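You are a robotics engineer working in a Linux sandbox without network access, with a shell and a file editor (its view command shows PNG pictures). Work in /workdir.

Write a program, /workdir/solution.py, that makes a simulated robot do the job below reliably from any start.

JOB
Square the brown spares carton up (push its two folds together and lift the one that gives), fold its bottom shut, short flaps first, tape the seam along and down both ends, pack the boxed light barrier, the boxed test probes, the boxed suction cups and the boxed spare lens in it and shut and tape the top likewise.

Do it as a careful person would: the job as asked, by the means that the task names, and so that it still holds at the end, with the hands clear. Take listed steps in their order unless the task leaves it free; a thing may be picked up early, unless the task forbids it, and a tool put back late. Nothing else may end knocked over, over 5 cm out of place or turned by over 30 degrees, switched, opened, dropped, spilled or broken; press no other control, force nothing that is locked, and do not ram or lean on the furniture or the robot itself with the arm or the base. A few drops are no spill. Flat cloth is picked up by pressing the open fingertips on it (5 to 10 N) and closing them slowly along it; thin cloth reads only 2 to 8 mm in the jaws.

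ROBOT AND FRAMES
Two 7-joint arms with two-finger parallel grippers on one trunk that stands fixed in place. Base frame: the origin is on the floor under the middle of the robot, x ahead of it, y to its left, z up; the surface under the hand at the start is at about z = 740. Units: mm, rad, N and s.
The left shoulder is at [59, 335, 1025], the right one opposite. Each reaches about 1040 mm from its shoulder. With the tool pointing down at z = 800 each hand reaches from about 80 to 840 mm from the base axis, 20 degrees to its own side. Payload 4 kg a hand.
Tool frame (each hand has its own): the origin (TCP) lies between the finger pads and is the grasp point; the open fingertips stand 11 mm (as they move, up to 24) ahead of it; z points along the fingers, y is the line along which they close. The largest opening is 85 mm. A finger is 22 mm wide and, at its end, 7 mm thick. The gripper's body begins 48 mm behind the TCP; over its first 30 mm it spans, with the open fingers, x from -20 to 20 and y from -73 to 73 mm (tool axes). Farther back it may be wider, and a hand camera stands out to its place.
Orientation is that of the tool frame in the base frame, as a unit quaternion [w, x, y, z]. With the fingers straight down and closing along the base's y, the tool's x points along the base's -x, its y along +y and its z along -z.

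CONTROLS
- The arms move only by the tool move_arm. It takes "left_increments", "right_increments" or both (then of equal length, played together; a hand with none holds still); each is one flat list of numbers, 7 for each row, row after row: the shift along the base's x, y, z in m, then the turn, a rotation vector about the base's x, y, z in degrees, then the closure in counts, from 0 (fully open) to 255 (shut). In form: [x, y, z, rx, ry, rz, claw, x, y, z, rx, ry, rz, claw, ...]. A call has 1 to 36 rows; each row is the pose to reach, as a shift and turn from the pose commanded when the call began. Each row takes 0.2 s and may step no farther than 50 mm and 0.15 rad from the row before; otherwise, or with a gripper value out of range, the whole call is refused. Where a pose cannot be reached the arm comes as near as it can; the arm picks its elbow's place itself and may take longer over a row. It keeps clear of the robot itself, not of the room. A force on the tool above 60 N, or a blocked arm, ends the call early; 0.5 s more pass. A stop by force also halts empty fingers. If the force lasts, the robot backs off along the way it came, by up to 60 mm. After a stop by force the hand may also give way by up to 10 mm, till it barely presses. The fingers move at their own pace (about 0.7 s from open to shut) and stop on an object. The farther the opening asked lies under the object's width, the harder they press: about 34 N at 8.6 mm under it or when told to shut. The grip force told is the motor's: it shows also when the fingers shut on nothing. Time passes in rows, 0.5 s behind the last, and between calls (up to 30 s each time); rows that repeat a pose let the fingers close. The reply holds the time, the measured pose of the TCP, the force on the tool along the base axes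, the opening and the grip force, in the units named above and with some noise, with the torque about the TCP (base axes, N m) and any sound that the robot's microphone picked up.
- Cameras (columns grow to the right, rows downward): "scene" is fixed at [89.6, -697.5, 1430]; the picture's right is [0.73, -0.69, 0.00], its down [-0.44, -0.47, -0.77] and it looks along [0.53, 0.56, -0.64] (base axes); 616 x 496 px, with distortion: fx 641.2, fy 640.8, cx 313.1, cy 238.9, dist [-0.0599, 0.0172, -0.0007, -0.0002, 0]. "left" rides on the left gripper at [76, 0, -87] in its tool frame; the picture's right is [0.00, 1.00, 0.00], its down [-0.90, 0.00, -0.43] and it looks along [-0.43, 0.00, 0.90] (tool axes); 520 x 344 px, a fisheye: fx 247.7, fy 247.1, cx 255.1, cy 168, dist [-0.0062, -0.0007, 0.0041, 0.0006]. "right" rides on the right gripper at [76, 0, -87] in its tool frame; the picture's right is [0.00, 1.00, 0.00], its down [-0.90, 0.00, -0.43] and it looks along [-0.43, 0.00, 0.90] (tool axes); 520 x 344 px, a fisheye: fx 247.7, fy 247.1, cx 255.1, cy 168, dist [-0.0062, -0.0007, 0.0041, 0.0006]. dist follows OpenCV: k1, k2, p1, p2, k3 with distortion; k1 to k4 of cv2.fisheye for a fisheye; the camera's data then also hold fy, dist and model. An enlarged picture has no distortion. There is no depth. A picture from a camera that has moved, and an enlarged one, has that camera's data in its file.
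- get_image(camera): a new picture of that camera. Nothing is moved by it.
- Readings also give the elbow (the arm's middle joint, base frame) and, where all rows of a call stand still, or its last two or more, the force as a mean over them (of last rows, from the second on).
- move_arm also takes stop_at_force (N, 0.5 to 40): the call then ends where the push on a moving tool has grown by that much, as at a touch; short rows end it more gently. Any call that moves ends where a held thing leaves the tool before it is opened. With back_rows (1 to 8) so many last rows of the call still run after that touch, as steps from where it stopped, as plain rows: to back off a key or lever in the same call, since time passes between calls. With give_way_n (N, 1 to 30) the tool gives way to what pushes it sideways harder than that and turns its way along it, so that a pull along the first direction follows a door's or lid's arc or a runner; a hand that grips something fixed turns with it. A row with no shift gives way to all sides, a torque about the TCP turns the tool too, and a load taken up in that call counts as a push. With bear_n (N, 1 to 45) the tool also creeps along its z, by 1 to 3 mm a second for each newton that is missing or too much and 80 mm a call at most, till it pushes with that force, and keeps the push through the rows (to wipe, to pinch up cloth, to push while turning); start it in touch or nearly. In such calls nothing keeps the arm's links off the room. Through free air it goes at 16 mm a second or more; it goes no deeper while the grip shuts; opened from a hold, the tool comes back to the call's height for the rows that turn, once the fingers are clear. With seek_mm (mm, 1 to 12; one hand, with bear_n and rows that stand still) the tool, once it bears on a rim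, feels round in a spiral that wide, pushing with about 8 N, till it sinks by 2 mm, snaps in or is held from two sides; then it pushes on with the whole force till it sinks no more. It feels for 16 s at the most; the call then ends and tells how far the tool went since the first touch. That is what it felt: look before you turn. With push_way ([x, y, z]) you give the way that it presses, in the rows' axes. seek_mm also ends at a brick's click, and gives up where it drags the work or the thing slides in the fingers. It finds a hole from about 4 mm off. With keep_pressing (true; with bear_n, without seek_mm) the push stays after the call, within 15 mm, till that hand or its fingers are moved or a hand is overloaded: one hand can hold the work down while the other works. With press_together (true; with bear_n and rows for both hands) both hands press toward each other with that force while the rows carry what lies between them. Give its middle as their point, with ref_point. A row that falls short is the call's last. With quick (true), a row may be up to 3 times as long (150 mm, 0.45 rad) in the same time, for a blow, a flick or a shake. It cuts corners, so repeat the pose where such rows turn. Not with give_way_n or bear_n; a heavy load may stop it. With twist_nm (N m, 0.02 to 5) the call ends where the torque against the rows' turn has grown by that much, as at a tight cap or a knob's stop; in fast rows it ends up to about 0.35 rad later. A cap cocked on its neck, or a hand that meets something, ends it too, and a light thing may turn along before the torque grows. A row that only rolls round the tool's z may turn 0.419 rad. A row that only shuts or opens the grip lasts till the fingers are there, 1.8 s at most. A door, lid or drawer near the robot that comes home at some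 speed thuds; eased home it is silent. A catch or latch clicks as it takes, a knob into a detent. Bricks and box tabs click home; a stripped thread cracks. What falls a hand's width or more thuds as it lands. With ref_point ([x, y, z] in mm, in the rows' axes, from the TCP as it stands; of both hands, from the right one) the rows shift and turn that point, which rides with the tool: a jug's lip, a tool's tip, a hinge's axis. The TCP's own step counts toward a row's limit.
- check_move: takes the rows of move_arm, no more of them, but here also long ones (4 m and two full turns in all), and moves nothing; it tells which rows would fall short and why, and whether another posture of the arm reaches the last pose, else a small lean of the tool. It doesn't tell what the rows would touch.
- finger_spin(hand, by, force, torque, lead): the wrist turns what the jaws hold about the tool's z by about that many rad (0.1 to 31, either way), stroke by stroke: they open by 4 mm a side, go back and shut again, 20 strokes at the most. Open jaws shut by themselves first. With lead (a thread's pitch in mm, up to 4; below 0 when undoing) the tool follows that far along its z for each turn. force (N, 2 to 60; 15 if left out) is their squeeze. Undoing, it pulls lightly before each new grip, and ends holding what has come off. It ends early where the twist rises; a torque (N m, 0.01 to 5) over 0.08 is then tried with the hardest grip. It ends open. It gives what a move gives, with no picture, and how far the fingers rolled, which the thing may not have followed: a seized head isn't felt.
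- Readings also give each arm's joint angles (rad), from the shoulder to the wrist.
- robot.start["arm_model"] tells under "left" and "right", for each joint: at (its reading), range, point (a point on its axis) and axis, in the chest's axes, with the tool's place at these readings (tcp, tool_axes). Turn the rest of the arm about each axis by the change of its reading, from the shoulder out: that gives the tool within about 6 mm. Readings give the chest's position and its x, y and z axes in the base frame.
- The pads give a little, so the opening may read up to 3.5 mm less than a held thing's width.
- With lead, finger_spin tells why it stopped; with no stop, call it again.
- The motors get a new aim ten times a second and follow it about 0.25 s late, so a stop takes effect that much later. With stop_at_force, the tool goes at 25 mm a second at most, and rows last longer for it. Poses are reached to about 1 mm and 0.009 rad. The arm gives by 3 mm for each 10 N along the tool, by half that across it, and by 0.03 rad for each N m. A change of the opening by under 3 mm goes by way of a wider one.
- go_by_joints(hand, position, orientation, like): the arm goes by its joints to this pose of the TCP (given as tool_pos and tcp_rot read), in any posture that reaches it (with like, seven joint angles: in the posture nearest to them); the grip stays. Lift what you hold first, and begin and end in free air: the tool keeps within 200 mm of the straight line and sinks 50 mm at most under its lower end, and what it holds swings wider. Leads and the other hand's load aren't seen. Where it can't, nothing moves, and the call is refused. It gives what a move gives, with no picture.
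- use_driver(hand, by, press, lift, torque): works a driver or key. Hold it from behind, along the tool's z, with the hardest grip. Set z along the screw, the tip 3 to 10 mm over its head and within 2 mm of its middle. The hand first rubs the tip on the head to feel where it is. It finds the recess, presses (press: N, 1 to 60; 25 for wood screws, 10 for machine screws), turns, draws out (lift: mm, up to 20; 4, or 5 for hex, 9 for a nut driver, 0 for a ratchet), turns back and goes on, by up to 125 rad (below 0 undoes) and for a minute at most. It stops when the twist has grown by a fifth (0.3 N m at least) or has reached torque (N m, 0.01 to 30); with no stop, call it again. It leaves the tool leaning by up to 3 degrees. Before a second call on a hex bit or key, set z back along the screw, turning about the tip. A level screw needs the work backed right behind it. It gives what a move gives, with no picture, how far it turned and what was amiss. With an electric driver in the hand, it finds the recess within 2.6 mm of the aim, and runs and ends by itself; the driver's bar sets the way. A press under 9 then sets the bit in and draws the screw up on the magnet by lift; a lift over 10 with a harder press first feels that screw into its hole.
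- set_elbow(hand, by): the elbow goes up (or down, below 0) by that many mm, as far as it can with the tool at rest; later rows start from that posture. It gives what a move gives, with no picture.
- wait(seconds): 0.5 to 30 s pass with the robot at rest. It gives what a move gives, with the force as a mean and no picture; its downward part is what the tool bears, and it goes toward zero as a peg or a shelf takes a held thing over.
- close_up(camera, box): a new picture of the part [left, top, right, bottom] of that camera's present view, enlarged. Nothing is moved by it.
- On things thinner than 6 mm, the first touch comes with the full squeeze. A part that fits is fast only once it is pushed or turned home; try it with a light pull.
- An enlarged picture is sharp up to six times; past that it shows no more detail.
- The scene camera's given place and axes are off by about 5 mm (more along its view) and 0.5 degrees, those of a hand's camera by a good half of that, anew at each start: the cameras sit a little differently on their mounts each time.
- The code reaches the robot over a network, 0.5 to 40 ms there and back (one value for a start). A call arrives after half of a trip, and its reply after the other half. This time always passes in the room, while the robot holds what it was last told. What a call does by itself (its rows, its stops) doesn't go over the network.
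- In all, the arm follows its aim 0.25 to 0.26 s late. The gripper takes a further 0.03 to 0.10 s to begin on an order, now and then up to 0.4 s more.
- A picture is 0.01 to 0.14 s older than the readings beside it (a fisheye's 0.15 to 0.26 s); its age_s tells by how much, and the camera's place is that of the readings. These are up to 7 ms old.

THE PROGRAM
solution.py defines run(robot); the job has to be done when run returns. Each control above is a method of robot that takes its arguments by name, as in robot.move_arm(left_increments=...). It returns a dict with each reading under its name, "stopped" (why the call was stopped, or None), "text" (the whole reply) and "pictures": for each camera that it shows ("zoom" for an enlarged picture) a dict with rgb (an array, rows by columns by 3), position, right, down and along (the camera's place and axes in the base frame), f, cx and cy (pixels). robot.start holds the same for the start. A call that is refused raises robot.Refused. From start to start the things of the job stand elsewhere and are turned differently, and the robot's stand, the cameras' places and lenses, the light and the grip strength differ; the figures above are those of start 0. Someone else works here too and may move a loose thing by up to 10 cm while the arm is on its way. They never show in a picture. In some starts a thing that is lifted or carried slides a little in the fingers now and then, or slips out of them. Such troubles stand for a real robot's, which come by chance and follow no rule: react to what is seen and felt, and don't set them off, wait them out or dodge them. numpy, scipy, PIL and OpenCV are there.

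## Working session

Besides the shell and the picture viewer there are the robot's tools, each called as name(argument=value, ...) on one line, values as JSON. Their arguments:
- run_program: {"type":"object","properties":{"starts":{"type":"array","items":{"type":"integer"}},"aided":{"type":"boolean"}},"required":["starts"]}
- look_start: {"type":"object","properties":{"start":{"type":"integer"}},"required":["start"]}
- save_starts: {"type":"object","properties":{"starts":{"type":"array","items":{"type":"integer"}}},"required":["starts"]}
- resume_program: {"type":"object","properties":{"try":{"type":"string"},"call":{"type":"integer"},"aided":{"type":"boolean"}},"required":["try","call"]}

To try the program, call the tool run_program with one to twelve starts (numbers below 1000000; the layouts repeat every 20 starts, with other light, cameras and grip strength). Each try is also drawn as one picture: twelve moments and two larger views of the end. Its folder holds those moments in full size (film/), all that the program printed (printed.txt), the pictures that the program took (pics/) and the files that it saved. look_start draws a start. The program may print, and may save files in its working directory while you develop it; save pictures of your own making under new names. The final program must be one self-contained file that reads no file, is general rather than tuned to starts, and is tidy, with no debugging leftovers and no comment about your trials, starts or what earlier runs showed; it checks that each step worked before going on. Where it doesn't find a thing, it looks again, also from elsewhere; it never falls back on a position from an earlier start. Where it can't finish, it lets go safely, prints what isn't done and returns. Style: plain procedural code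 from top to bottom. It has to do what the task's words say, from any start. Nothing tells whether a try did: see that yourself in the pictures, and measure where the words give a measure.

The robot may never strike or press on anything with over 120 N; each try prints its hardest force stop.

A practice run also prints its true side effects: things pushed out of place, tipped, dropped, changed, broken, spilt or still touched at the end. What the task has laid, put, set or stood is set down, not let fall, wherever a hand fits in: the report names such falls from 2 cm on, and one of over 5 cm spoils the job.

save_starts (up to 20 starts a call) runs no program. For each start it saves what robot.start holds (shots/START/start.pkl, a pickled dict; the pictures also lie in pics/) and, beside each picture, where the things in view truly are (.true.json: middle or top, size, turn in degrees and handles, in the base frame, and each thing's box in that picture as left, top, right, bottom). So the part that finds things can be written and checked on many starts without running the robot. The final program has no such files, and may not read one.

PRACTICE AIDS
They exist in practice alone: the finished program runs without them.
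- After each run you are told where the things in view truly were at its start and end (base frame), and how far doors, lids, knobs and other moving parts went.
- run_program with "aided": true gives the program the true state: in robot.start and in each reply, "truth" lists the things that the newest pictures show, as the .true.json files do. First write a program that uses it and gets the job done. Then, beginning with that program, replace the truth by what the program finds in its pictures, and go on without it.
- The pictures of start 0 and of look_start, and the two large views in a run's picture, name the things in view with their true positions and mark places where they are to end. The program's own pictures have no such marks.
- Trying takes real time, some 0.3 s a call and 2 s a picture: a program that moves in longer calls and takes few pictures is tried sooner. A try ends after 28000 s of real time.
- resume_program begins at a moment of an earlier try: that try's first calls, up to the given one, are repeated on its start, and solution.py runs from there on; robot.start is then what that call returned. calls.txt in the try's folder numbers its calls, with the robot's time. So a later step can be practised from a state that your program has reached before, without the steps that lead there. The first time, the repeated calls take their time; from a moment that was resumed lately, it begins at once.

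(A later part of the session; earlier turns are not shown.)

View /workdir/v/a.png

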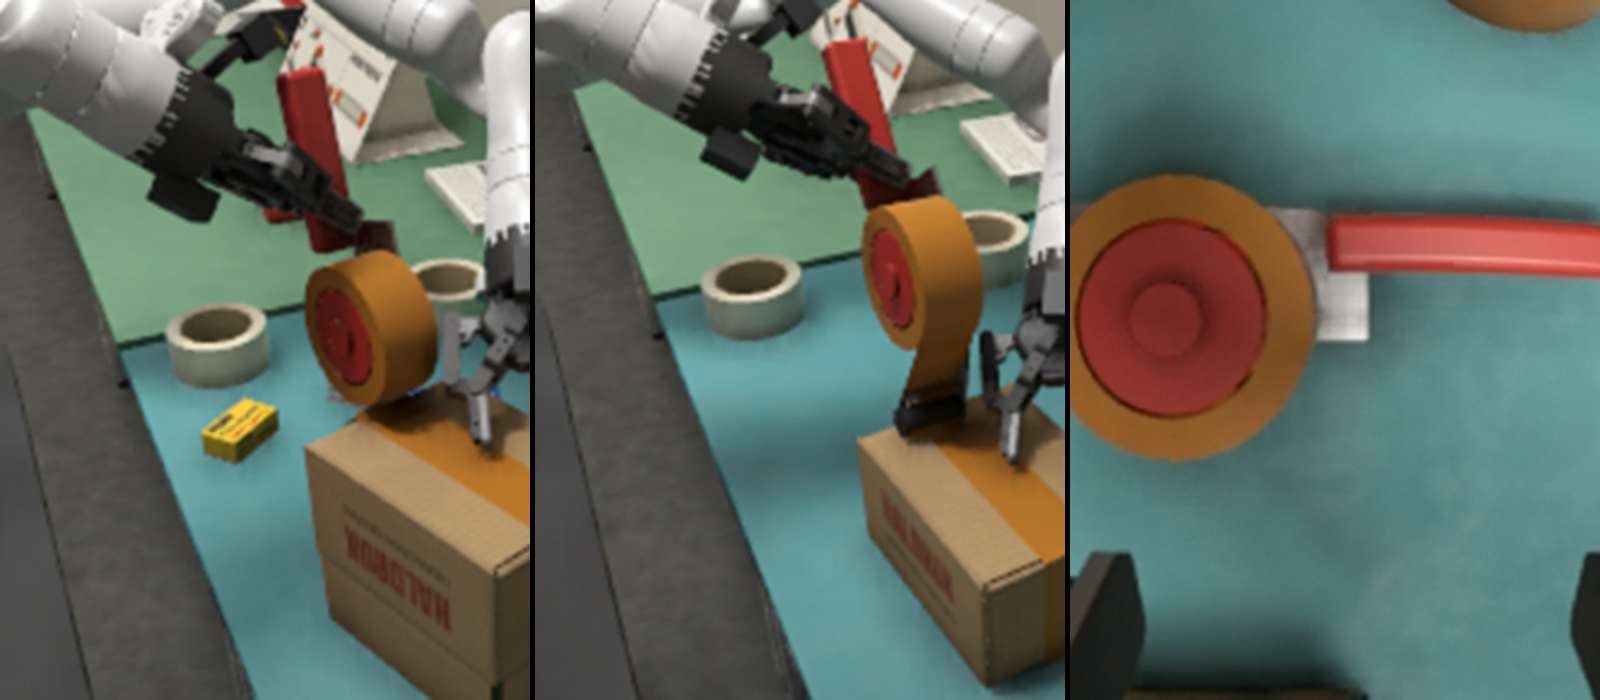

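```bash
cd /workdir && ls && wc -l prog/*.py && cat mk.sh && cat prog/a_core.py
```

```text
__pycache__
ed.py
mk.sh
mock.py
mont.py
pics
prog
res.sh
runs
shots
solution.py
src
start0
sum.sh
t.py
tp.py
u.py
v
variant.cnt
  384 prog/a_core.py
  254 prog/b_vision.py
  806 prog/c_steps.py
   21 prog/x1.py
   15 prog/x2.py
   70 prog/z_dev.py
 1550 total
#!/bin/bash
# usage: mk.sh file...   -> concatenates prog/ files into solution.py
cd /workdir/prog; cat "$@" > ../solution.py; python3 -m py_compile ../solution.py
"""Squares the brown spares carton up, tapes its bottom, packs four boxes and tapes its top.

Poses are 4 x 4 matrices in mm. A carton's frame has its origin in the middle of the walls,
y along the seam (to the robot's left), x away from the robot and z up.
"""

from types import SimpleNamespace

import cv2
import numpy as np
from scipy.optimize import minimize
from scipy.spatial.transform import Rotation

X, Y, Z = np.eye(3)
BASE = np.eye(4)
HANDS = ("left", "right")
TABLE = 740.0

rig = SimpleNamespace(robot=None, reply=None, aim={}, claw={}, camera_error={}, sounds=[])


class Failure(Exception):
    """A step did not work."""


class OutOfReach(Failure):
    """An arm can't take a pose."""


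# ---------------------------------------------------------------- geometry

def unit(vector):
    vector = np.asarray(vector, float)
    return vector / np.linalg.norm(vector)


def sin(degrees):
    return np.sin(np.radians(degrees))


def cos(degrees):
    return np.cos(np.radians(degrees))


def at(x=0.0, y=0.0, z=0.0):
    pose = np.eye(4)
    pose[:3, 3] = x, y, z
    return pose


def rotated(rotation):
    pose = np.eye(4)
    pose[:3, :3] = rotation
    return pose


def turn(axis, degrees):
    return rotated(cv2.Rodrigues(unit(axis) * np.radians(degrees))[0])


def aimed(fingers, camera):
    """The tool's orientation with the fingers along one direction, the camera toward another."""
    z = unit(fingers)
    x = unit(camera - z * np.dot(camera, z))
    return rotated(np.c_[x, np.cross(z, x), z])


def spot(pose):
    return pose[:3, 3].copy()


def heading(pose):
    return np.degrees(np.arctan2(pose[1, 0], pose[0, 0]))


def apart(first, second):
    return np.linalg.norm(spot(first) - spot(second))


def wrapped(degrees, period=360):
    return (degrees + period / 2) % period - period / 2


def placed(pose, points):
    return np.asarray(points, float) @ pose[:3, :3].T + pose[:3, 3]


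def rotation_between(first, second):
    return Rotation.from_matrix(second[:3, :3] @ first[:3, :3].T).as_rotvec()


def blend(first, second, share):
    rotation = Rotation.from_rotvec(share * rotation_between(first, second)).as_matrix()
    return at(*(spot(first) + share * (spot(second) - spot(first)))) @ rotated(rotation @ first[:3, :3])


def sweep(first, last, step):
    return np.linspace(first, last, int(np.ceil(abs(last - first) / step)) + 1)


# ---------------------------------------------------------------- the arms

def measured(hand):
    w, x, y, z = rig.reply[hand + "_tcp_rot"]
    return at(*rig.reply[hand + "_tool_pos"]) @ rotated(Rotation.from_quat([x, y, z, w]).as_matrix())


def force(hand):
    return np.array(rig.reply[hand + "_wrist_force"])


def opening(hand):
    return rig.reply[hand + "_grip_width"]


def set_opening(hand, width):
    """The fingers go to this width (mm) during the hand's next move."""
    rig.claw[hand] = int(np.clip(round(3 * (85 - width)), 0, 255))


def take_reply(reply):
    rig.reply = reply
    for line in reply["text"].splitlines():
        if line.startswith("heard:"):
            rig.sounds += [sound.strip() for sound in line[6:].split(",")]


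def connect(robot):
    rig.robot, rig.reply, rig.sounds = robot, robot.start, []
    for hand in HANDS:
        rig.aim[hand], rig.camera_error[hand] = measured(hand), np.zeros(3)
        set_opening(hand, opening(hand))


def rows_between(first, second, step, swing):
    """Rows (a pose for each hand) that lead from one set of poses to another."""
    count = 1
    for hand in second:
        angle = np.linalg.norm(rotation_between(first[hand], second[hand]))
        count = max(count, int(np.ceil(max(apart(first[hand], second[hand]) / step, angle / swing) - 1e-6)))
    return [{hand: blend(first[hand], second[hand], k / count) for hand in second}
            for k in range(1, count + 1)]


def send_rows(rows, options):
    """Plays up to 36 rows and returns how many of them were reached."""
    increments = {}
    for hand in rows[0]:
        start = rig.aim[hand]
        increments[hand + "_increments"] = [
            float(value) for row in rows
            for value in (*(spot(row[hand]) - spot(start)) / 1000,
                          *np.degrees(rotation_between(start, row[hand])), rig.claw[hand])]
    take_reply(rig.robot.move_arm(**increments, **options))
    stop = rig.reply["stopped"] or "".join(
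        line for line in rig.reply["text"].splitlines() if "out of reach" in line)
    played = int(stop.split("row ")[1].split()[0].strip(":,")) if "row " in stop else len(rows)
    rig.aim.update(rows[played - 1])
    for hand in HANDS:
        if rig.reply["stopped"] or f"{hand} hand out of reach" in stop:
            rig.aim[hand] = measured(hand)
    if stop: log('   stop:', stop[:170], 'F', force('left'), force('right'))  #dev
    return played - bool(stop), stop


def move(left=None, right=None, frame=BASE, step=45.0, swing=0.14, touch=None):
    """Moves the hands together through poses given in a frame.

    step is the length of a row in mm, one for all poses or one for each. With touch (N) the
    move ends where the hand meets that force; whether it did is returned.
    """
    paths = {hand: np.reshape(poses, (-1, 4, 4))
             for hand, poses in zip(HANDS, (left, right)) if poses is not None}
    count = max(len(path) for path in paths.values())
    rows, last = [], rig.aim
    for index, length in enumerate(np.broadcast_to(step, count)):
        goal = {hand: frame @ path[min(index, len(path) - 1)] for hand, path in paths.items()}
        rows += rows_between(last, goal, length, swing)
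        last = goal
    setbacks, before = 0, dict(rig.aim)
    while rows:
        reached, stop = send_rows(rows[:36], {"stop_at_force": touch} if touch else {})
        rows = rows[reached:]
        if "as much as was asked" in stop:
            return True
        if stop:
            setbacks += 1
            if setbacks > 2 or not ("left the tool" in stop or "out of reach" in stop):
                raise (OutOfReach if "out of reach" in stop else Failure)(stop)
            if rig.reply["stopped"]:
                rows = [before | row for row in rows]
            rows = rows_between(rig.aim, rows[0], 45.0, 0.14) + rows[1:]
    return False


def move_one(hand, poses, **options):
    return move(**{hand: poses}, **options)


def loosen(*hands):
    """Opens fingers a little during their next move, so that what they press on does not count as held."""
    for hand in hands:
        rig.claw[hand] = max(rig.claw[hand] - 12, 0)


def grip(hand, width):
    set_opening(hand, width)
    move_one(hand, rig.aim[hand])


def press(hand, way, wanted, softness, unloaded):
    """Shifts a hand along a way until it pushes with the wanted force, and returns the shift.

    softness is in mm for each N; unloaded is the force reading in free air.
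    """
    start = rig.aim[hand]
    for _ in range(7):
        missing = wanted + (force(hand) - unloaded) @ way
        log('   press', hand, round(missing, 1), force(hand))  #dev
        if abs(missing) < 0.25 * wanted:
            return at(*(spot(rig.aim[hand]) - spot(start)))
        move_one(hand, [at(*way * np.clip(missing * softness, -4, 4)) @ rig.aim[hand]] * 3)
    raise Failure(f"the {hand} hand finds nothing to press on")


def raise_elbow(hand):
    take_reply(rig.robot.set_elbow(hand=hand, by=400))
    if "out of reach" in rig.reply["text"]:
        rig.aim[hand] = measured(hand)


# The left arm's joints with all readings zero; the right arm is its mirror image.
JOINT_POINTS = np.array([[60, 330, 896.5], [60, 335.4, 1024.9], [60, 341.8, 1235.3], [60, 335.4, 1445.6],
                         [60, 329, 1654.1], [60, 328.9, 1760], [60, 328.7, 1927.4]])
JOINT_AXES = np.array([-Z, Y, Z, Y, Z, Y, Z])
UPPER_ARM, FOREARM = 421.0, 314.0


def side_of(hand):
    return 1 if hand == "left" else -1


def forward_kinematics(hand, angles):
    """The tool's pose, and each joint's point and axis."""
    side = side_of(hand)
    chain, points, axes = np.eye(4), [], []
    for point, axis, angle in zip(JOINT_POINTS * (1, side, 1), JOINT_AXES * (side, 1, side), angles):
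        points.append(placed(chain, point))
        axes.append(chain[:3, :3] @ axis)
        chain = chain @ at(*point) @ turn(axis, np.degrees(angle)) @ at(*-point)
    return chain @ at(60, 328.7 * side, 2069.5) @ turn(Z, 180), np.array(points), np.array(axes)


def joints_after(hand, poses):
    """The joint angles that the arm would have after these poses, were there no limits."""
    angles = np.array(rig.reply[hand + "_joint angles"])
    last = rig.aim
    for pose in poses:
        for row in rows_between(last, {hand: pose}, 40.0, 0.15):
            for _ in range(2):
                tool, points, axes = forward_kinematics(hand, angles)
                error = np.r_[(spot(row[hand]) - spot(tool)) / 300, rotation_between(tool, row[hand])]
                jacobian = np.r_[np.cross(axes, spot(tool) - points).T / 300, axes.T]
                angles += jacobian.T @ np.linalg.solve(jacobian @ jacobian.T + 0.003 * np.eye(6), error)
        last = {hand: pose}
    return angles


def roll_needed(hand, goal):
    """The roll about the fingers that leads to the goal within the last joint's range, and that joint's angle there."""
    start = rig.aim[hand]
    swing = Rotation.align_vectors([goal[:3, 2]], [start[:3, 2]])[0].as_matrix() @ start[:3, :3]
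    roll = np.degrees(np.arctan2(goal[:3, 0] @ swing[:, 1], goal[:3, 0] @ swing[:, 0]))
    last_joint = np.degrees(joints_after(hand, [at(*spot(goal)) @ rotated(swing)])[6])
    wanted = wrapped(last_joint + side_of(hand) * roll)
    now = np.degrees(rig.reply[hand + "_joint angles"][6])
    return side_of(hand) * (np.clip(now + wanted - last_joint, -168, 168) - now), wanted


def travel(left=None, right=None, frame=BASE):
    """Takes the hands through free air to any orientation: first a roll, then a straight move."""
    goals = {hand: frame @ pose for hand, pose in zip(HANDS, (left, right)) if pose is not None}
    rolls = {hand: roll_needed(hand, goal)[0] for hand, goal in goals.items()}
    count = int(np.ceil(max(abs(roll) for roll in rolls.values()) / 23))
    if count > 2:
        move(**{hand: [rig.aim[hand] @ turn(Z, roll * k / count) for k in range(1, count + 1)]
                for hand, roll in rolls.items()}, swing=0.41)
    move(**goals)


def from_shoulder(hand, pose):
    """Where the wrist is, seen from the shoulder."""
    return placed(pose, (0, 0, -309)) - JOINT_POINTS[1] * (1, side_of(hand), 1)


def elbow_swing(hand):
    """How far the elbow is swung outward from its highest place, in degrees."""
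    way = unit(from_shoulder(hand, measured(hand)))
    up = unit(Z - way * way[2])
    elbow = rig.reply[hand + "_elbow"] - JOINT_POINTS[1] * (1, side_of(hand), 1)
    return np.degrees(np.arctan2(elbow @ np.cross(up, way) * side_of(hand), elbow @ up))


def posture(hand, pose, swing):
    """The plain joint angles for a pose, with the elbow swung outward by an angle."""
    side, wrist = side_of(hand), from_shoulder(hand, pose)
    span, way = np.linalg.norm(wrist), unit(wrist)
    along = (span ** 2 + UPPER_ARM ** 2 - FOREARM ** 2) / (2 * span)
    across = placed(turn(way, -side * swing), unit(Z - way * way[2]))
    elbow = along * way + np.sqrt(max(UPPER_ARM ** 2 - along ** 2, 0)) * across
    frame, angles = Rotation.identity(), []
    for link in (elbow, wrist - elbow):
        x, y, z = frame.inv().apply(unit(link))
        angles += [np.arctan2(y, x), np.arccos(z)]
        frame = frame * Rotation.from_euler("ZY", angles[-2:])
    angles += list((frame.inv() * Rotation.from_matrix((pose @ turn(Z, 180))[:3, :3])).as_euler("ZYZ"))
    return np.array(angles) * (-side, 1, side, 1, side, 1, side)


def go_by_joints(hand, pose, swing):
    """Takes an arm by its joints to that posture; the tool strays on the way."""
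    x, y, z, w = Rotation.from_matrix(pose[:3, :3]).as_quat()
    joints('by joints %s t%.0f' % (hand, rig.reply['clock']))  #dev
    take_reply(rig.robot.go_by_joints(hand=hand, position=spot(pose).tolist(), orientation=[w, x, y, z],
                                      like=posture(hand, pose, swing).tolist()))
    rig.aim[hand] = measured(hand) if rig.reply["stopped"] else pose
    joints('swung %.0f t%.0f %s %s' % (elbow_swing(hand), rig.reply['clock'], spot(measured(hand)) - spot(pose), rig.reply['stopped'] or ''))  #dev


def wrist_bend(hand, pose):
    """The least angle between the forearm and the fingers that a pose allows."""
    wrist = from_shoulder(hand, pose)
    span = np.linalg.norm(wrist)
    at_wrist = np.arccos(np.clip((span ** 2 + FOREARM ** 2 - UPPER_ARM ** 2) / (2 * span * FOREARM), -1, 1))
    return np.degrees(np.arccos(wrist @ pose[:3, 2] / span) - at_wrist)


def within_reach(hand, pose):
    """The pose, shifted on its level if the arm would have to stretch, fold or bend too far."""
    wrist = from_shoulder(hand, pose)
    nearest, farthest = np.sqrt(np.maximum(np.array([275, 722]) ** 2 - wrist[2] ** 2, 1))
    radius = np.hypot(*wrist[:2])
    for allowed in sweep(np.clip(radius, nearest, farthest), nearest, 8):
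        shifted = at(*wrist[:2] * (allowed / radius - 1)) @ pose
        if wrist_bend(hand, shifted) < 107:
            break
    return shifted


def aloft(hand, pose):
    """The pose, lifted to where the hand clears everything on the table."""
    return within_reach(hand, at(z=max(1040 - spot(pose)[2], 0)) @ pose)


def fly(left=None, right=None):
    """Takes the hands up, across and down to their goals."""
    goals = {hand: pose for hand, pose in zip(HANDS, (left, right)) if pose is not None}
    if any(apart(rig.aim[hand], goal) > 30 or np.linalg.norm(rotation_between(rig.aim[hand], goal)) > 0.5
           for hand, goal in goals.items()):
        if any(spot(rig.aim[hand])[2] < 1030 for hand in goals):
            move(**{hand: aloft(hand, rig.aim[hand]) for hand in goals})
        travel(**{hand: aloft(hand, goal) for hand, goal in goals.items()})
    if any(not np.allclose(rig.aim[hand], goal, atol=1e-3) for hand, goal in goals.items()):
        move(**goals)


PARKING = {"left": at(430, 280, 1120) @ aimed(-Z, Y), "right": at(430, -520, 1120) @ aimed(-Z, X)}


def park(*hands):
    """Takes hands out of the way."""
    fly(**{hand: PARKING[hand] for hand in hands})
    for hand in hands:
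        untwist(hand)


def untwist(hand):
    """Brings an arm that has wound itself up back to its plain posture."""
    if abs(elbow_swing(hand)) > 30:
        raise_elbow(hand)
    angles = rig.reply[hand + "_joint angles"]
    if angles[1] < -0.1 or abs(angles[2]) > 1.7 or abs(angles[4]) > 2.2 or angles[5] < 0:
        move_one(hand, at(z=max(1120 - spot(rig.aim[hand])[2], 0)) @ rig.aim[hand])
        go_by_joints(hand, PARKING[hand], 0)
```

```bash
cd /workdir && sed -n 1,520p prog/c_steps.py
```

```text
# ---------------------------------------------------------------- the bench and the plan

bench = SimpleNamespace()

UPSIDE_DOWN, UPRIGHT, ON_SIDE = 121.5, 54.0, 73.0


def new_box(name, colour, size, along, lean, offset):
    """A box, its place along the carton's seam and how it is held."""
    box = SimpleNamespace(name="boxed " + name, colour=colour, size=size, form=(), pose=BASE,
                          along=along, lean=lean, offset=offset, fallen=False)
    box.shape = lambda: [block(*box.size)]
    return box


def footprint(thing):
    return filled([placed(thing.pose, part) for part in thing.shape(*thing.form)])


def find_things():
    bench.boxes = [new_box("light barrier", "blue", (90, 46, 32), -47, 25, 14),
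                   new_box("test probes", "yellow", (70, 42, 26), 42, 0, -12),
                   new_box("suction cups", "green", (80, 40, 34), -47, 25, 14),
                   new_box("spare lens", "white", (66, 48, 40), 42, 0, -12)]
    bench.gun = SimpleNamespace(name="tape gun", colour="red", shape=tape_gun, form=(), pose=BASE)
    bench.carton = SimpleNamespace(name="carton", colour="brown", shape=flat_carton, form=(), pose=BASE)
    bench.held = {}

    views = [view_of(hand, rig.reply["pictures"][hand]) for hand in HANDS]
    move(**{hand: at(z=1130 - spot(rig.aim[hand])[2]) @ rig.aim[hand] for hand in HANDS})
    for hand in HANDS:
        untwist(hand)
    views += survey(HANDS)
    free = grown(grown(np.max([from_above(view, ["table"], TABLE)[0] for view in views], axis=0) > 0.5, -2), 2)
    _, labels, stats, _ = cv2.connectedComponentsWithStats(free)
    free = labels == 1 + stats[1:, cv2.CC_STAT_AREA].argmax()
    bench.region = filled([map_points(free)])
    for thing in (bench.gun, bench.carton, *bench.boxes):
        seek(views, thing)
        dev_fit(thing, SimpleNamespace(pose=thing.pose, form=(), quality=9), None)  #dev
    calibrate("right", bench.gun)
    movable = filled([placed(bench.gun.pose, part) for part in GUN_OUTLINE])
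    for thing in (bench.carton, *bench.boxes):
        movable |= footprint(thing)
    bench.free = grown(grown(free | (grown(movable, 6) & bench.region), 2), -2)
    calibrate("left", min(bench.boxes, key=lambda box: apart(box.pose, at(430, 150, TABLE))))
    park("left")
    look_at_flat()
    plan_places()


def look_at_flat():
    """Finds the flat carton, its frame turned so that the printed wall, over the fold that gives, is on the right."""
    carton = bench.carton
    set_opening("right", 85)
    view = locate("right", carton, lambda pose: eye(spot(pose), 380 + 140 * abs(sin(heading(pose))), X))
    left, right = [share_of(view, "print", block(60, 110, 10, y=y), carton.pose) for y in (70, -70)]
    log('   print', round(left, 3), round(right, 3))  #dev
    carton.pose = carton.pose @ turn(Z, 180 * (left > right))


def plan_places():
    """Chooses where the carton is turned flat, squared up, tipped and taped, clear of the gun and of what stands behind."""
    gun_side = spot(bench.gun.pose)[1] + 69
    square_y, work_y = max(gun_side + 295, -190), max(gun_side + 200, -190)
    taken = map_points(bench.free == 0)
    behind = taken[(taken[:, 0] > 560) & (taken[:, 1] > square_y - 240) & (taken[:, 1] < square_y + 100)]
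    bench.depth = behind[:, 0].min()
    bench.turning = at(min(bench.depth - 225, 470), max(gun_side + 225, square_y - 70), TABLE)
    bench.squaring = at(min(bench.depth - 140, 470), square_y - 70, TABLE)
    bench.tipping = at(482, work_y, TABLE)
    bench.taping = at(450, work_y, TABLE) @ turn(Z, 10)
    log('   plan', bench.depth, *[spot(p)[:2] for p in (bench.turning, bench.squaring, bench.taping)])  #dev


def slides():
    """The poses through which the flat carton is slid to the place where it is squared up."""
    yaw = heading(bench.carton.pose)
    if abs(yaw) < 25:
        return [bench.carton.pose, bench.squaring]
    return [bench.carton.pose, *[bench.turning @ turn(Z, angle) for angle in sweep(yaw, 0, 45)], bench.squaring]


def work_area():
    """The map of where the carton and the hands come down to the height of the boxes."""
    poses = slides()
    outlines = [np.r_[placed(blend(first, second, share), block(280, 380, 0))]
                for first, second in zip(poses[1:], poses[2:]) for share in (0, 0.25, 0.5, 0.75)]
    outlines += [np.r_[placed(poses[0], block(236, 332, 0)), placed(poses[1], block(280, 380, 0))],
                 placed(bench.squaring, block(280, 440, 0, y=20)), placed(bench.squaring, block(60, 330, 0, y=165)),
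                 placed(bench.tipping, block(290, 340, 0)), placed(bench.taping, block(290, 346, 0))]
    return filled(outlines)


# ---------------------------------------------------------------- the boxes

HAND_OUTLINE = np.array([(97, 0, -82), (97, 0, -115), (-53, 0, -82), (-53, 0, -122), (0, 73, -60), (0, -73, -60),
                         (77, 48, -140), (77, -48, -140), (-40, 0, -160)])


def box_grasp(box):
    """The left tool's pose in a box's frame; the camera is toward the frame's -x."""
    return at(box.offset, 0, box.size[2] + 3) @ aimed((-sin(box.lean), 0, -cos(box.lean)), -X)


def handier_end(box, pose):
    """Of a box's two like frames, the one from which the left hand takes it more easily."""
    def trouble(pose):
        tool = pose @ box_grasp(box)
        outline = placed(tool, HAND_OUTLINE)
        in_carton = (np.abs(placed(np.linalg.inv(bench.carton.pose), outline))[:, :2] < (88, 118)).all(axis=1).any()
        reach = np.linalg.norm(from_shoulder("left", at(z=40) @ tool))
        last_joint = abs(roll_needed("left", within_reach("left", tool))[1])
        return (abs(reach - 520) / 200 + last_joint / 180 + 2 * (last_joint > 165) + 3 * (not 270 < reach < 725)
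                + 2 * (outline[:, 0].max() > bench.depth + 30) + 5 * (in_carton and bench.carton.shape is not flat_carton))
    return min((pose, pose @ turn(Z, 180)), key=trouble)


def holds_box(box):
    return abs(opening("left") - box.size[1] + 1) < 4


def find_fallen(box):
    """Finds where a box has landed, and on which of its faces."""
    long, middle, short = sorted(box.size, reverse=True)
    box.size = long, middle, short
    seek(survey(["left"]), box)
    go_to_look(left=eye(spot(box.pose) + 40 * Z, 260, -Y))
    view = snapshot("left")
    seek([view], box)
    fits = {size: max((fit(view, box.colour, lambda: [block(*size)], box.pose @ turn(Z, yaw)) for yaw in (0, 45, 90, 135)),
                      key=lambda found: found.score)
            for size in ((long, middle, short), (long, short, middle), (middle, short, long))}
    log('   fallen', {size: (round(found.score), round(found.quality, 2)) for size, found in fits.items()})  #dev
    box.size = max(fits, key=lambda size: fits[size].score)
    box.pose, box.fallen = fits[box.size].pose, False


def take_box(box):
    """Picks a box up with the left hand."""
    for _ in range(4):
        set_opening("left", 85)
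        if box.fallen:
            find_fallen(box)
        locate("left", box, lambda pose: at(z=95) @ handier_end(box, pose) @ box_grasp(box))
        grasp = min((pose @ box_grasp(box) for pose in (box.pose, box.pose @ turn(Z, 180))),
                    key=lambda tool: np.linalg.norm(rotation_between(rig.aim["left"], tool)))
        box.pose = grasp @ np.linalg.inv(box_grasp(box))
        set_opening("left", box.size[1] + 18)
        move(at(z=32) @ grasp, step=25)
        move(grasp, step=5, touch=6)
        if apart(rig.aim["left"], grasp) < 7:
            grip("left", box.size[1] - 10)
            state('gripped')  #dev
            if holds_box(box):
                bench.held["left"] = box
                move(at(z=50) @ grasp, step=17)
                state('lifted')  #dev
                if holds_box(box):
                    return
                del bench.held["left"]
            box.fallen = True
        set_opening("left", box.size[1] + 18)
        move([rig.aim["left"]] * 2 + [at(z=95) @ grasp], step=25)
    raise Failure(f"the {box.name} can't be picked up")


def release_box(box):
    grip("left", box.size[1] + 9)
    del bench.held["left"]


def free_place(box, avoided):
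    """The nearest place on the table with room for a box and the fingers round it."""
    taken = (bench.free == 0) | (avoided > 0)
    for other in bench.boxes:
        if other is not box:
            taken |= footprint(other) > 0
    room = cv2.distanceTransform(np.uint8(~taken), cv2.DIST_L2, 5)[~taken] * CELL
    points = map_points(~taken)
    reach = np.linalg.norm(points - JOINT_POINTS[1, :2], axis=1)
    cost = (np.linalg.norm(points - spot(box.pose)[:2], axis=1) + 30 * np.maximum(box.size[0] / 2 + 22 - room, 0)
            + 10 * np.maximum(np.abs(reach - 480) - 150, 0))
    log('   room', room[cost.argmin()], points[cost.argmin()])  #dev
    return at(*points[cost.argmin()], TABLE) @ rotated(box.pose[:3, :3])


def put_box_down(box, place):
    goal = place @ box_grasp(box)
    move([within_reach("left", at(z=90) @ pose) for pose in (box.pose @ box_grasp(box), goal)] + [at(z=20) @ goal], step=35)
    move(at(z=-6) @ goal, step=5, touch=4)
    box.fallen, box.pose = not holds_box(box), place
    release_box(box)
    move([at(z=40) @ goal, within_reach("left", at(z=95) @ goal)], step=[15, 45])
    state('put down')  #dev


def clear_work_area():
    area = work_area()
    for box in bench.boxes * 2:
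        if box.fallen:
            find_fallen(box)
        if (grown(footprint(box), 1) & area).any():
            park("right")
            take_box(box)
            put_box_down(box, free_place(box, area))
    dev_map(area)  #dev


# ---------------------------------------------------------------- squaring the carton up

def slide(start, goal):
    """Presses on the flat carton with both hands and slides it from one pose to another."""
    between = at(*spot(start)) @ turn(Z, -wrapped(heading(goal) - heading(start)) / 2)
    pads = {"left": at(0, 95, 7) @ aimed((0, -sin(30), -cos(30)), -Y) @ at(11, 0, -20),
            "right": at(0, -95, 10) @ aimed(-Z, X) @ at(z=-20)}
    for hand in HANDS:
        set_opening(hand, 50)
    above = {hand: at(z=25) @ between @ pad for hand, pad in pads.items()}
    if all(apart(rig.aim[hand], above[hand]) < 100 for hand in HANDS):
        move(**above, step=30)
    else:
        fly(**above)
    paths = {}
    for hand, pad in pads.items():
        path = [blend(start, goal, share) @ np.linalg.inv(start) @ between @ pad for share in sweep(0, 1, 0.1)]
        paths[hand] = path + [at(z=27) @ path[-1]]
    move(**paths, step=[7] + [22] * 10 + [9])


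def bring_carton():
    for _ in range(4):
        clear_work_area()
        if spot(rig.aim["left"])[1] < 200:
            park("left")
        planned = bench.carton.pose
        look_at_flat()
        if apart(bench.carton.pose, bench.squaring) < 12 and abs(heading(bench.carton.pose)) < 4:
            return
        if apart(bench.carton.pose, planned) < 10:
            poses = slides()
            for start, goal in zip(poses, poses[1:]):
                slide(start, goal)
            bench.carton.pose = bench.squaring
    raise Failure("the flat carton does not slide")


def left_on_fold(angle, squeeze):
    """The left fingers' sides against the left fold, leaning away as the carton rises to an angle."""
    lean = np.clip(0.68 * (angle - 45), 5, 34)
    return (at(0, 100 - squeeze + min(angle / 30, 3), 2 + 11 * sin(lean)) @ turn(X, -lean)
            @ at(0, 11, 20) @ aimed(-Z, Y))


def rising_fold(angle, radius=140.0):
    return np.array([0, -100 - radius * cos(angle), 3 + radius * sin(angle)])


def right_on_fold(angle, squeeze):
    """The right fingers' sides against the rising fold; toward the end one finger comes over the roof."""
    depth = np.interp(angle, [0, 45], [7, 10])
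    tip = rising_fold(angle) + (-27.5, squeeze - min(angle / 20, 3), -depth)
    return (at(*tip) @ turn(Z, np.interp(angle, [70, 95], [0, 45]))
            @ turn(X, -np.interp(angle, [25, 45], [8, 0]))
            @ turn(Y, -np.interp(angle, [45, 70], [0, 24])) @ aimed(-Z, -Y) @ at(11, -27.5, -20))


def open_carton(flat, squeeze):
    """Pushes the folds together, lifts the right one and bends the carton past square so that it stays."""
    def both_on_folds(stages):
        move([left_on_fold(*stage) for stage in stages], [right_on_fold(*stage) for stage in stages], floor)

    floor = flat @ at(0, 70, 0)
    left, right = left_on_fold(2.4, -15), right_on_fold(2.4, -15)
    for hand in HANDS:
        set_opening(hand, 47)
    fly(floor @ at(z=130) @ left, floor @ at(z=130) @ right)
    for hand in HANDS:
        raise_elbow(hand)
    move([at(z=15) @ left, left], [at(z=15) @ right, right], floor, step=[45, 8])

    stages = [(2.4, reach) for reach in (*np.linspace(-8, squeeze, 7), squeeze, squeeze, squeeze)]
    angles = np.r_[sweep(2.4, 6, 0.9)[1:], sweep(6, 12, 1.5)[1:], sweep(12, 45, 3)[1:]]
    stages += zip(angles, np.interp(angles, [6, 12, 25, 45], [squeeze, 14, 5, 1.5]))
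    both_on_folds(stages)
    state('45')  #dev
    loosen(*HANDS)
    if (force("left") - force("right")) @ flat[:3, 1] / 2 > 13:
        both_on_folds([(angle, -3) for angle in (25, 12, 2.4)] + [(2.4, -15)])
        return False
    both_on_folds([(angle, np.interp(angle, [45, 92], [1.5, 0])) for angle in sweep(45, 95, 3)[1:]])
    state('95')  #dev

    left, right = left_on_fold(95, 0), right_on_fold(95, 0)
    stages = [(95, 5), (95, 11), (95, 17)] + [(95, 19)] * 3
    stages += [(angle, np.interp(angle, [110, 134], [19, 14])) for angle in sweep(95, 134, 4.5)]
    stages += [(angle, np.interp(angle, [80, 100, 134], [5, 10, 14])) for angle in sweep(134, 80, 6)]
    path = [at(*(rising_fold(angle) - rising_fold(95) - depth * Z)) @ right for angle, depth in stages]
    path += [at(0, -15, 15) @ path[-1], at(0, -90, 150) @ path[-1]]
    away = [left] * 4 + [at(0, 25, 20) @ left] + [at(0, 25 + 25 * k, 20 + 34 * k) @ left for k in range(1, 6)]
    loosen(*HANDS)
    move(away, path, floor)
    return True


def square_up():
    carton = bench.carton
    for squeeze in (27, 29, 29):
        bring_carton()
        if open_carton(carton.pose, squeeze):
            break
    else:
        raise Failure("the carton does not open")
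    carton.pose, carton.shape, carton.form = carton.pose @ at(0, 54, 0), lying_carton, (77,)
    set_opening("left", 85)
    locate("left", carton, lambda pose: pose @ eye((0, 0, 70), 390, Y, (0, -sin(30), -cos(30))))
    if not 55 < carton.form[0] < 110:
        raise Failure("the carton does not stay open")
    lying = carton.pose @ at(z=3 + 70 * sin(carton.form[0]))
    tipped, standing = [place @ at(z=UPSIDE_DOWN) for place in (bench.tipping, bench.taping)]
    reach_for_ends(lying)
    carry(lying, tipped, (12, 0, 12), tip=90)
    carry(tipped, standing, (0, 0, 10), skew=6)
    leave_ends(standing)
    carton.pose = bench.taping


# ---------------------------------------------------------------- turning the carton over

def on_end_walls(poses, tilt, gap, skew=0.0):
    """Both hands' paths with the fingertips a gap away from the short walls.

    tilt turns the hands about the seam's direction; skew turns each with its wall about the vertical.
    """
    return [[pose @ turn(Y, tilt) @ at(0, side * (103 + gap), 0) @ turn(Z, skew)
             @ aimed((0, -side, -1), side * Y) @ at(11, 0, -20) for pose in poses] for side in (1, -1)]


def reach_for_ends(carton):
    for hand in HANDS:
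        set_opening(hand, 44)
    fly(*[path[0] for path in on_end_walls([at(z=1030 - spot(carton)[2]) @ carton], 0, 50)])
    for hand in HANDS:
        raise_elbow(hand)
    move(*on_end_walls([at(z=35) @ carton], 0, 35))


def leave_ends(carton):
    move(*on_end_walls([at(z=50) @ carton, at(z=1050 - spot(carton)[2]) @ carton], 0, 45))
    for hand in HANDS:
        untwist(hand)


def carry(carton, goal, grasp, tip=0, skew=0.0):
    """Takes the carton between the hands and sets it down elsewhere, tipped away from the robot.

    carton and goal are upright frames in its middle before and after; grasp is the point
    between the hands, in the first of them.
    """
    def hands(poses, gap, skew=0.0):
        return on_end_walls([pose @ at(*grasp) for pose in poses], -tip / 2, gap, skew)

    def check_squeeze():
        if (force("left") - force("right")) @ carton[:3, 1] / 2 < 5:
            raise Failure("the carton is not between the hands")

    for hand in HANDS:
        set_opening(hand, 44)
    move(*[near + shut for near, shut in zip(hands([carton], 22), hands([carton], -10))], step=[45, 5])
    state('squeezed')  #dev
    check_squeeze()
    height = 900 if tip else spot(carton)[2] + 10
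    lifted, over = [at(z=height - spot(pose)[2]) @ pose for pose in (carton, goal)]
    path = [lifted] + [blend(lifted, over, share) @ turn(Y, tip * share) for share in sweep(0, 1, 1 / 12 if tip else 0.2)[1:]]
    steps = [20] + [45] * (len(path) - 1) + [20, 5]
    path += [at(z=lift) @ goal @ turn(Y, tip) for lift in (8, -2)]
    move(*hands(path, -10, skew), step=steps)
    state('down')  #dev
    check_squeeze()
    for hand in HANDS:
        set_opening(hand, 48)
    move(*hands(path[-1:], 22, skew), step=6)


def look_down_on_carton(height):
    """Finds the standing carton, whose top is at a height over the table, with the right hand's camera."""
    carton = bench.carton
    carton.shape, carton.form = standing_carton(height), (90,)
    set_opening("right", 85)
    return locate("right", carton, lambda pose: pose @ eye(height * Z, 235, X))


def turn_over():
    carton = bench.carton
    look_down_on_carton(UPSIDE_DOWN + LID)
    upside_down, on_side, upright = [bench.tipping @ at(z=middle) for middle in (UPSIDE_DOWN, ON_SIDE, UPRIGHT)]
    reach_for_ends(carton.pose @ at(z=UPSIDE_DOWN))
    carry(carton.pose @ at(z=UPSIDE_DOWN), upside_down, (0, 0, 0))
    carry(upside_down, on_side, (-20, 0, 0), tip=90)
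    carry(on_side, upright, (-26, 0, 15), tip=90)
    carry(upright, bench.taping @ at(z=UPRIGHT), (0, 0, 26))
    leave_ends(bench.taping @ at(z=UPRIGHT))
    carton.pose = bench.taping


# ---------------------------------------------------------------- packing

def look_into_carton():
    carton = bench.carton
    carton.shape, carton.form = standing_carton(UPRIGHT + 121), (90,)
    set_opening("left", 85)
    return locate("left", carton, lambda pose: pose @ eye((UPRIGHT + 121) * Z, 280, -Y, (0, -0.05, -1)))


def place_in_carton(box):
    """The boxes go into two stacks on the seam."""
    below = bench.boxes[:bench.boxes.index(box)]
    floor = 7.5 + sum(other.size[2] for other in below if other.along == box.along)
    return bench.carton.pose @ at(0, box.along, floor) @ turn(Z, 90)


def lower_into_carton(box):
    """Sets the held box down on its place in the carton; if it meets something on the way, it is lifted out again."""
    goal = place_in_carton(box) @ box_grasp(box)
    inward = at(*bench.carton.pose[:3, 1] * (16 if box.lean else 0))
    entry = at(z=TABLE + UPRIGHT + 140 - spot(place_in_carton(box))[2]) @ inward @ goal
    fly(entry)
    state('entry', 'left')  #dev
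    if not holds_box(box):
        return
    move([at(z=30) @ inward @ goal, at(z=14) @ goal, at(z=-8) @ goal], step=5, touch=4)
    short = spot(rig.aim["left"])[2] - spot(goal)[2]
    log('   short', round(short, 1))  #dev
    state('set', 'left')  #dev
    if short < 12:
        release_box(box)
    move([at(z=25) @ rig.aim["left"], at(z=20) @ entry], step=[8, 20])


def pack_box(box):
    for _ in range(5):
        if "left" not in bench.held:
            take_box(box)
        lower_into_carton(box)
        if "left" in bench.held and holds_box(box):
            park("left")
            look_down_on_carton(UPRIGHT + 121)
            park("right")
            continue
        bench.held.pop("left", None)
        view = look_into_carton()
        seen = share_of(view, box.colour, block(*box.size), place_in_carton(box))
        log('   share', seen, share_of(view, box.colour, block(130, 190, 40), bench.carton.pose))  #dev
        state('packed')  #dev
        if seen > 0.5 or share_of(view, box.colour, block(130, 190, 40), bench.carton.pose) > 0.05:
            return
        box.fallen = True
    raise Failure(f"the {box.name} does not go in")


def pack():
    park("right")
    look_into_carton()
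    for box in bench.boxes:
        pack_box(box)
    park("left")


# ---------------------------------------------------------------- folding the flaps

LID = 53.5


def short_flap(side, angle):
    """A frame on a short flap's hinge: z along the flap, y toward the robot's left while it stands."""
    return at(0, side * 100, 46.5) @ turn(X, side * angle)


def long_flap(side, angle):
    """A frame on the hinge of the far (side 1) or near (side -1) long flap: z along the flap."""
    return at(side * 70, 0, 50.5) @ turn(Y, -side * angle)


def from_left(tilt):
    return aimed((0, -sin(tilt), -cos(tilt)), Y)


def left_on_short(angle, gap=0.0):
    edge = 11 * np.clip((angle + 5) / 20, 0, 1)
    radius = min(53, 40 / max(sin(angle), 0.1))
    return at(*placed(short_flap(1, angle), (-12, 3 + gap, radius))) @ from_left(70) @ at(-edge, 0, -19)


def right_on_short(angle, gap=0.0):
    """The open right hand astride the right short flap, its outer finger on the flap."""
    return at(*placed(short_flap(-1, angle), (-12, -3 - gap, 53))) @ aimed(-Z, X) @ at(0, -42.5, -11)


def left_pinching(angle, gap=0.0):
    return long_flap(1, angle) @ at(1.5, 92, 54) @ aimed((0, -1, -0.15), -Z) @ at(z=-gap)


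def right_on_long(angle, gap=0.0):
    radius = np.interp(angle, [0, 100], [60, 42])
    return (at(*placed(long_flap(-1, angle), (-3 - gap, -25, radius))) @ aimed(-Z, X)
            @ at(-11 * np.clip((90 - angle) / 20, -1, 1), 0, -11))


def left_on_long(angle, gap=0.0):
    """The half-open left hand with its far finger on the far flap; it ends astride the seam."""
    radius = np.interp(angle, [20, 97], [58, 42])
    return at(*placed(long_flap(1, angle), (3 + gap, 75, radius)) - 28 * X) @ from_left(55) @ at(-11, 0, -20)


def fold_short_flaps(carton):
    """Folds both short flaps and leaves the right hand holding them down."""
    set_opening("left", 60)
    set_opening("right", 85)
```

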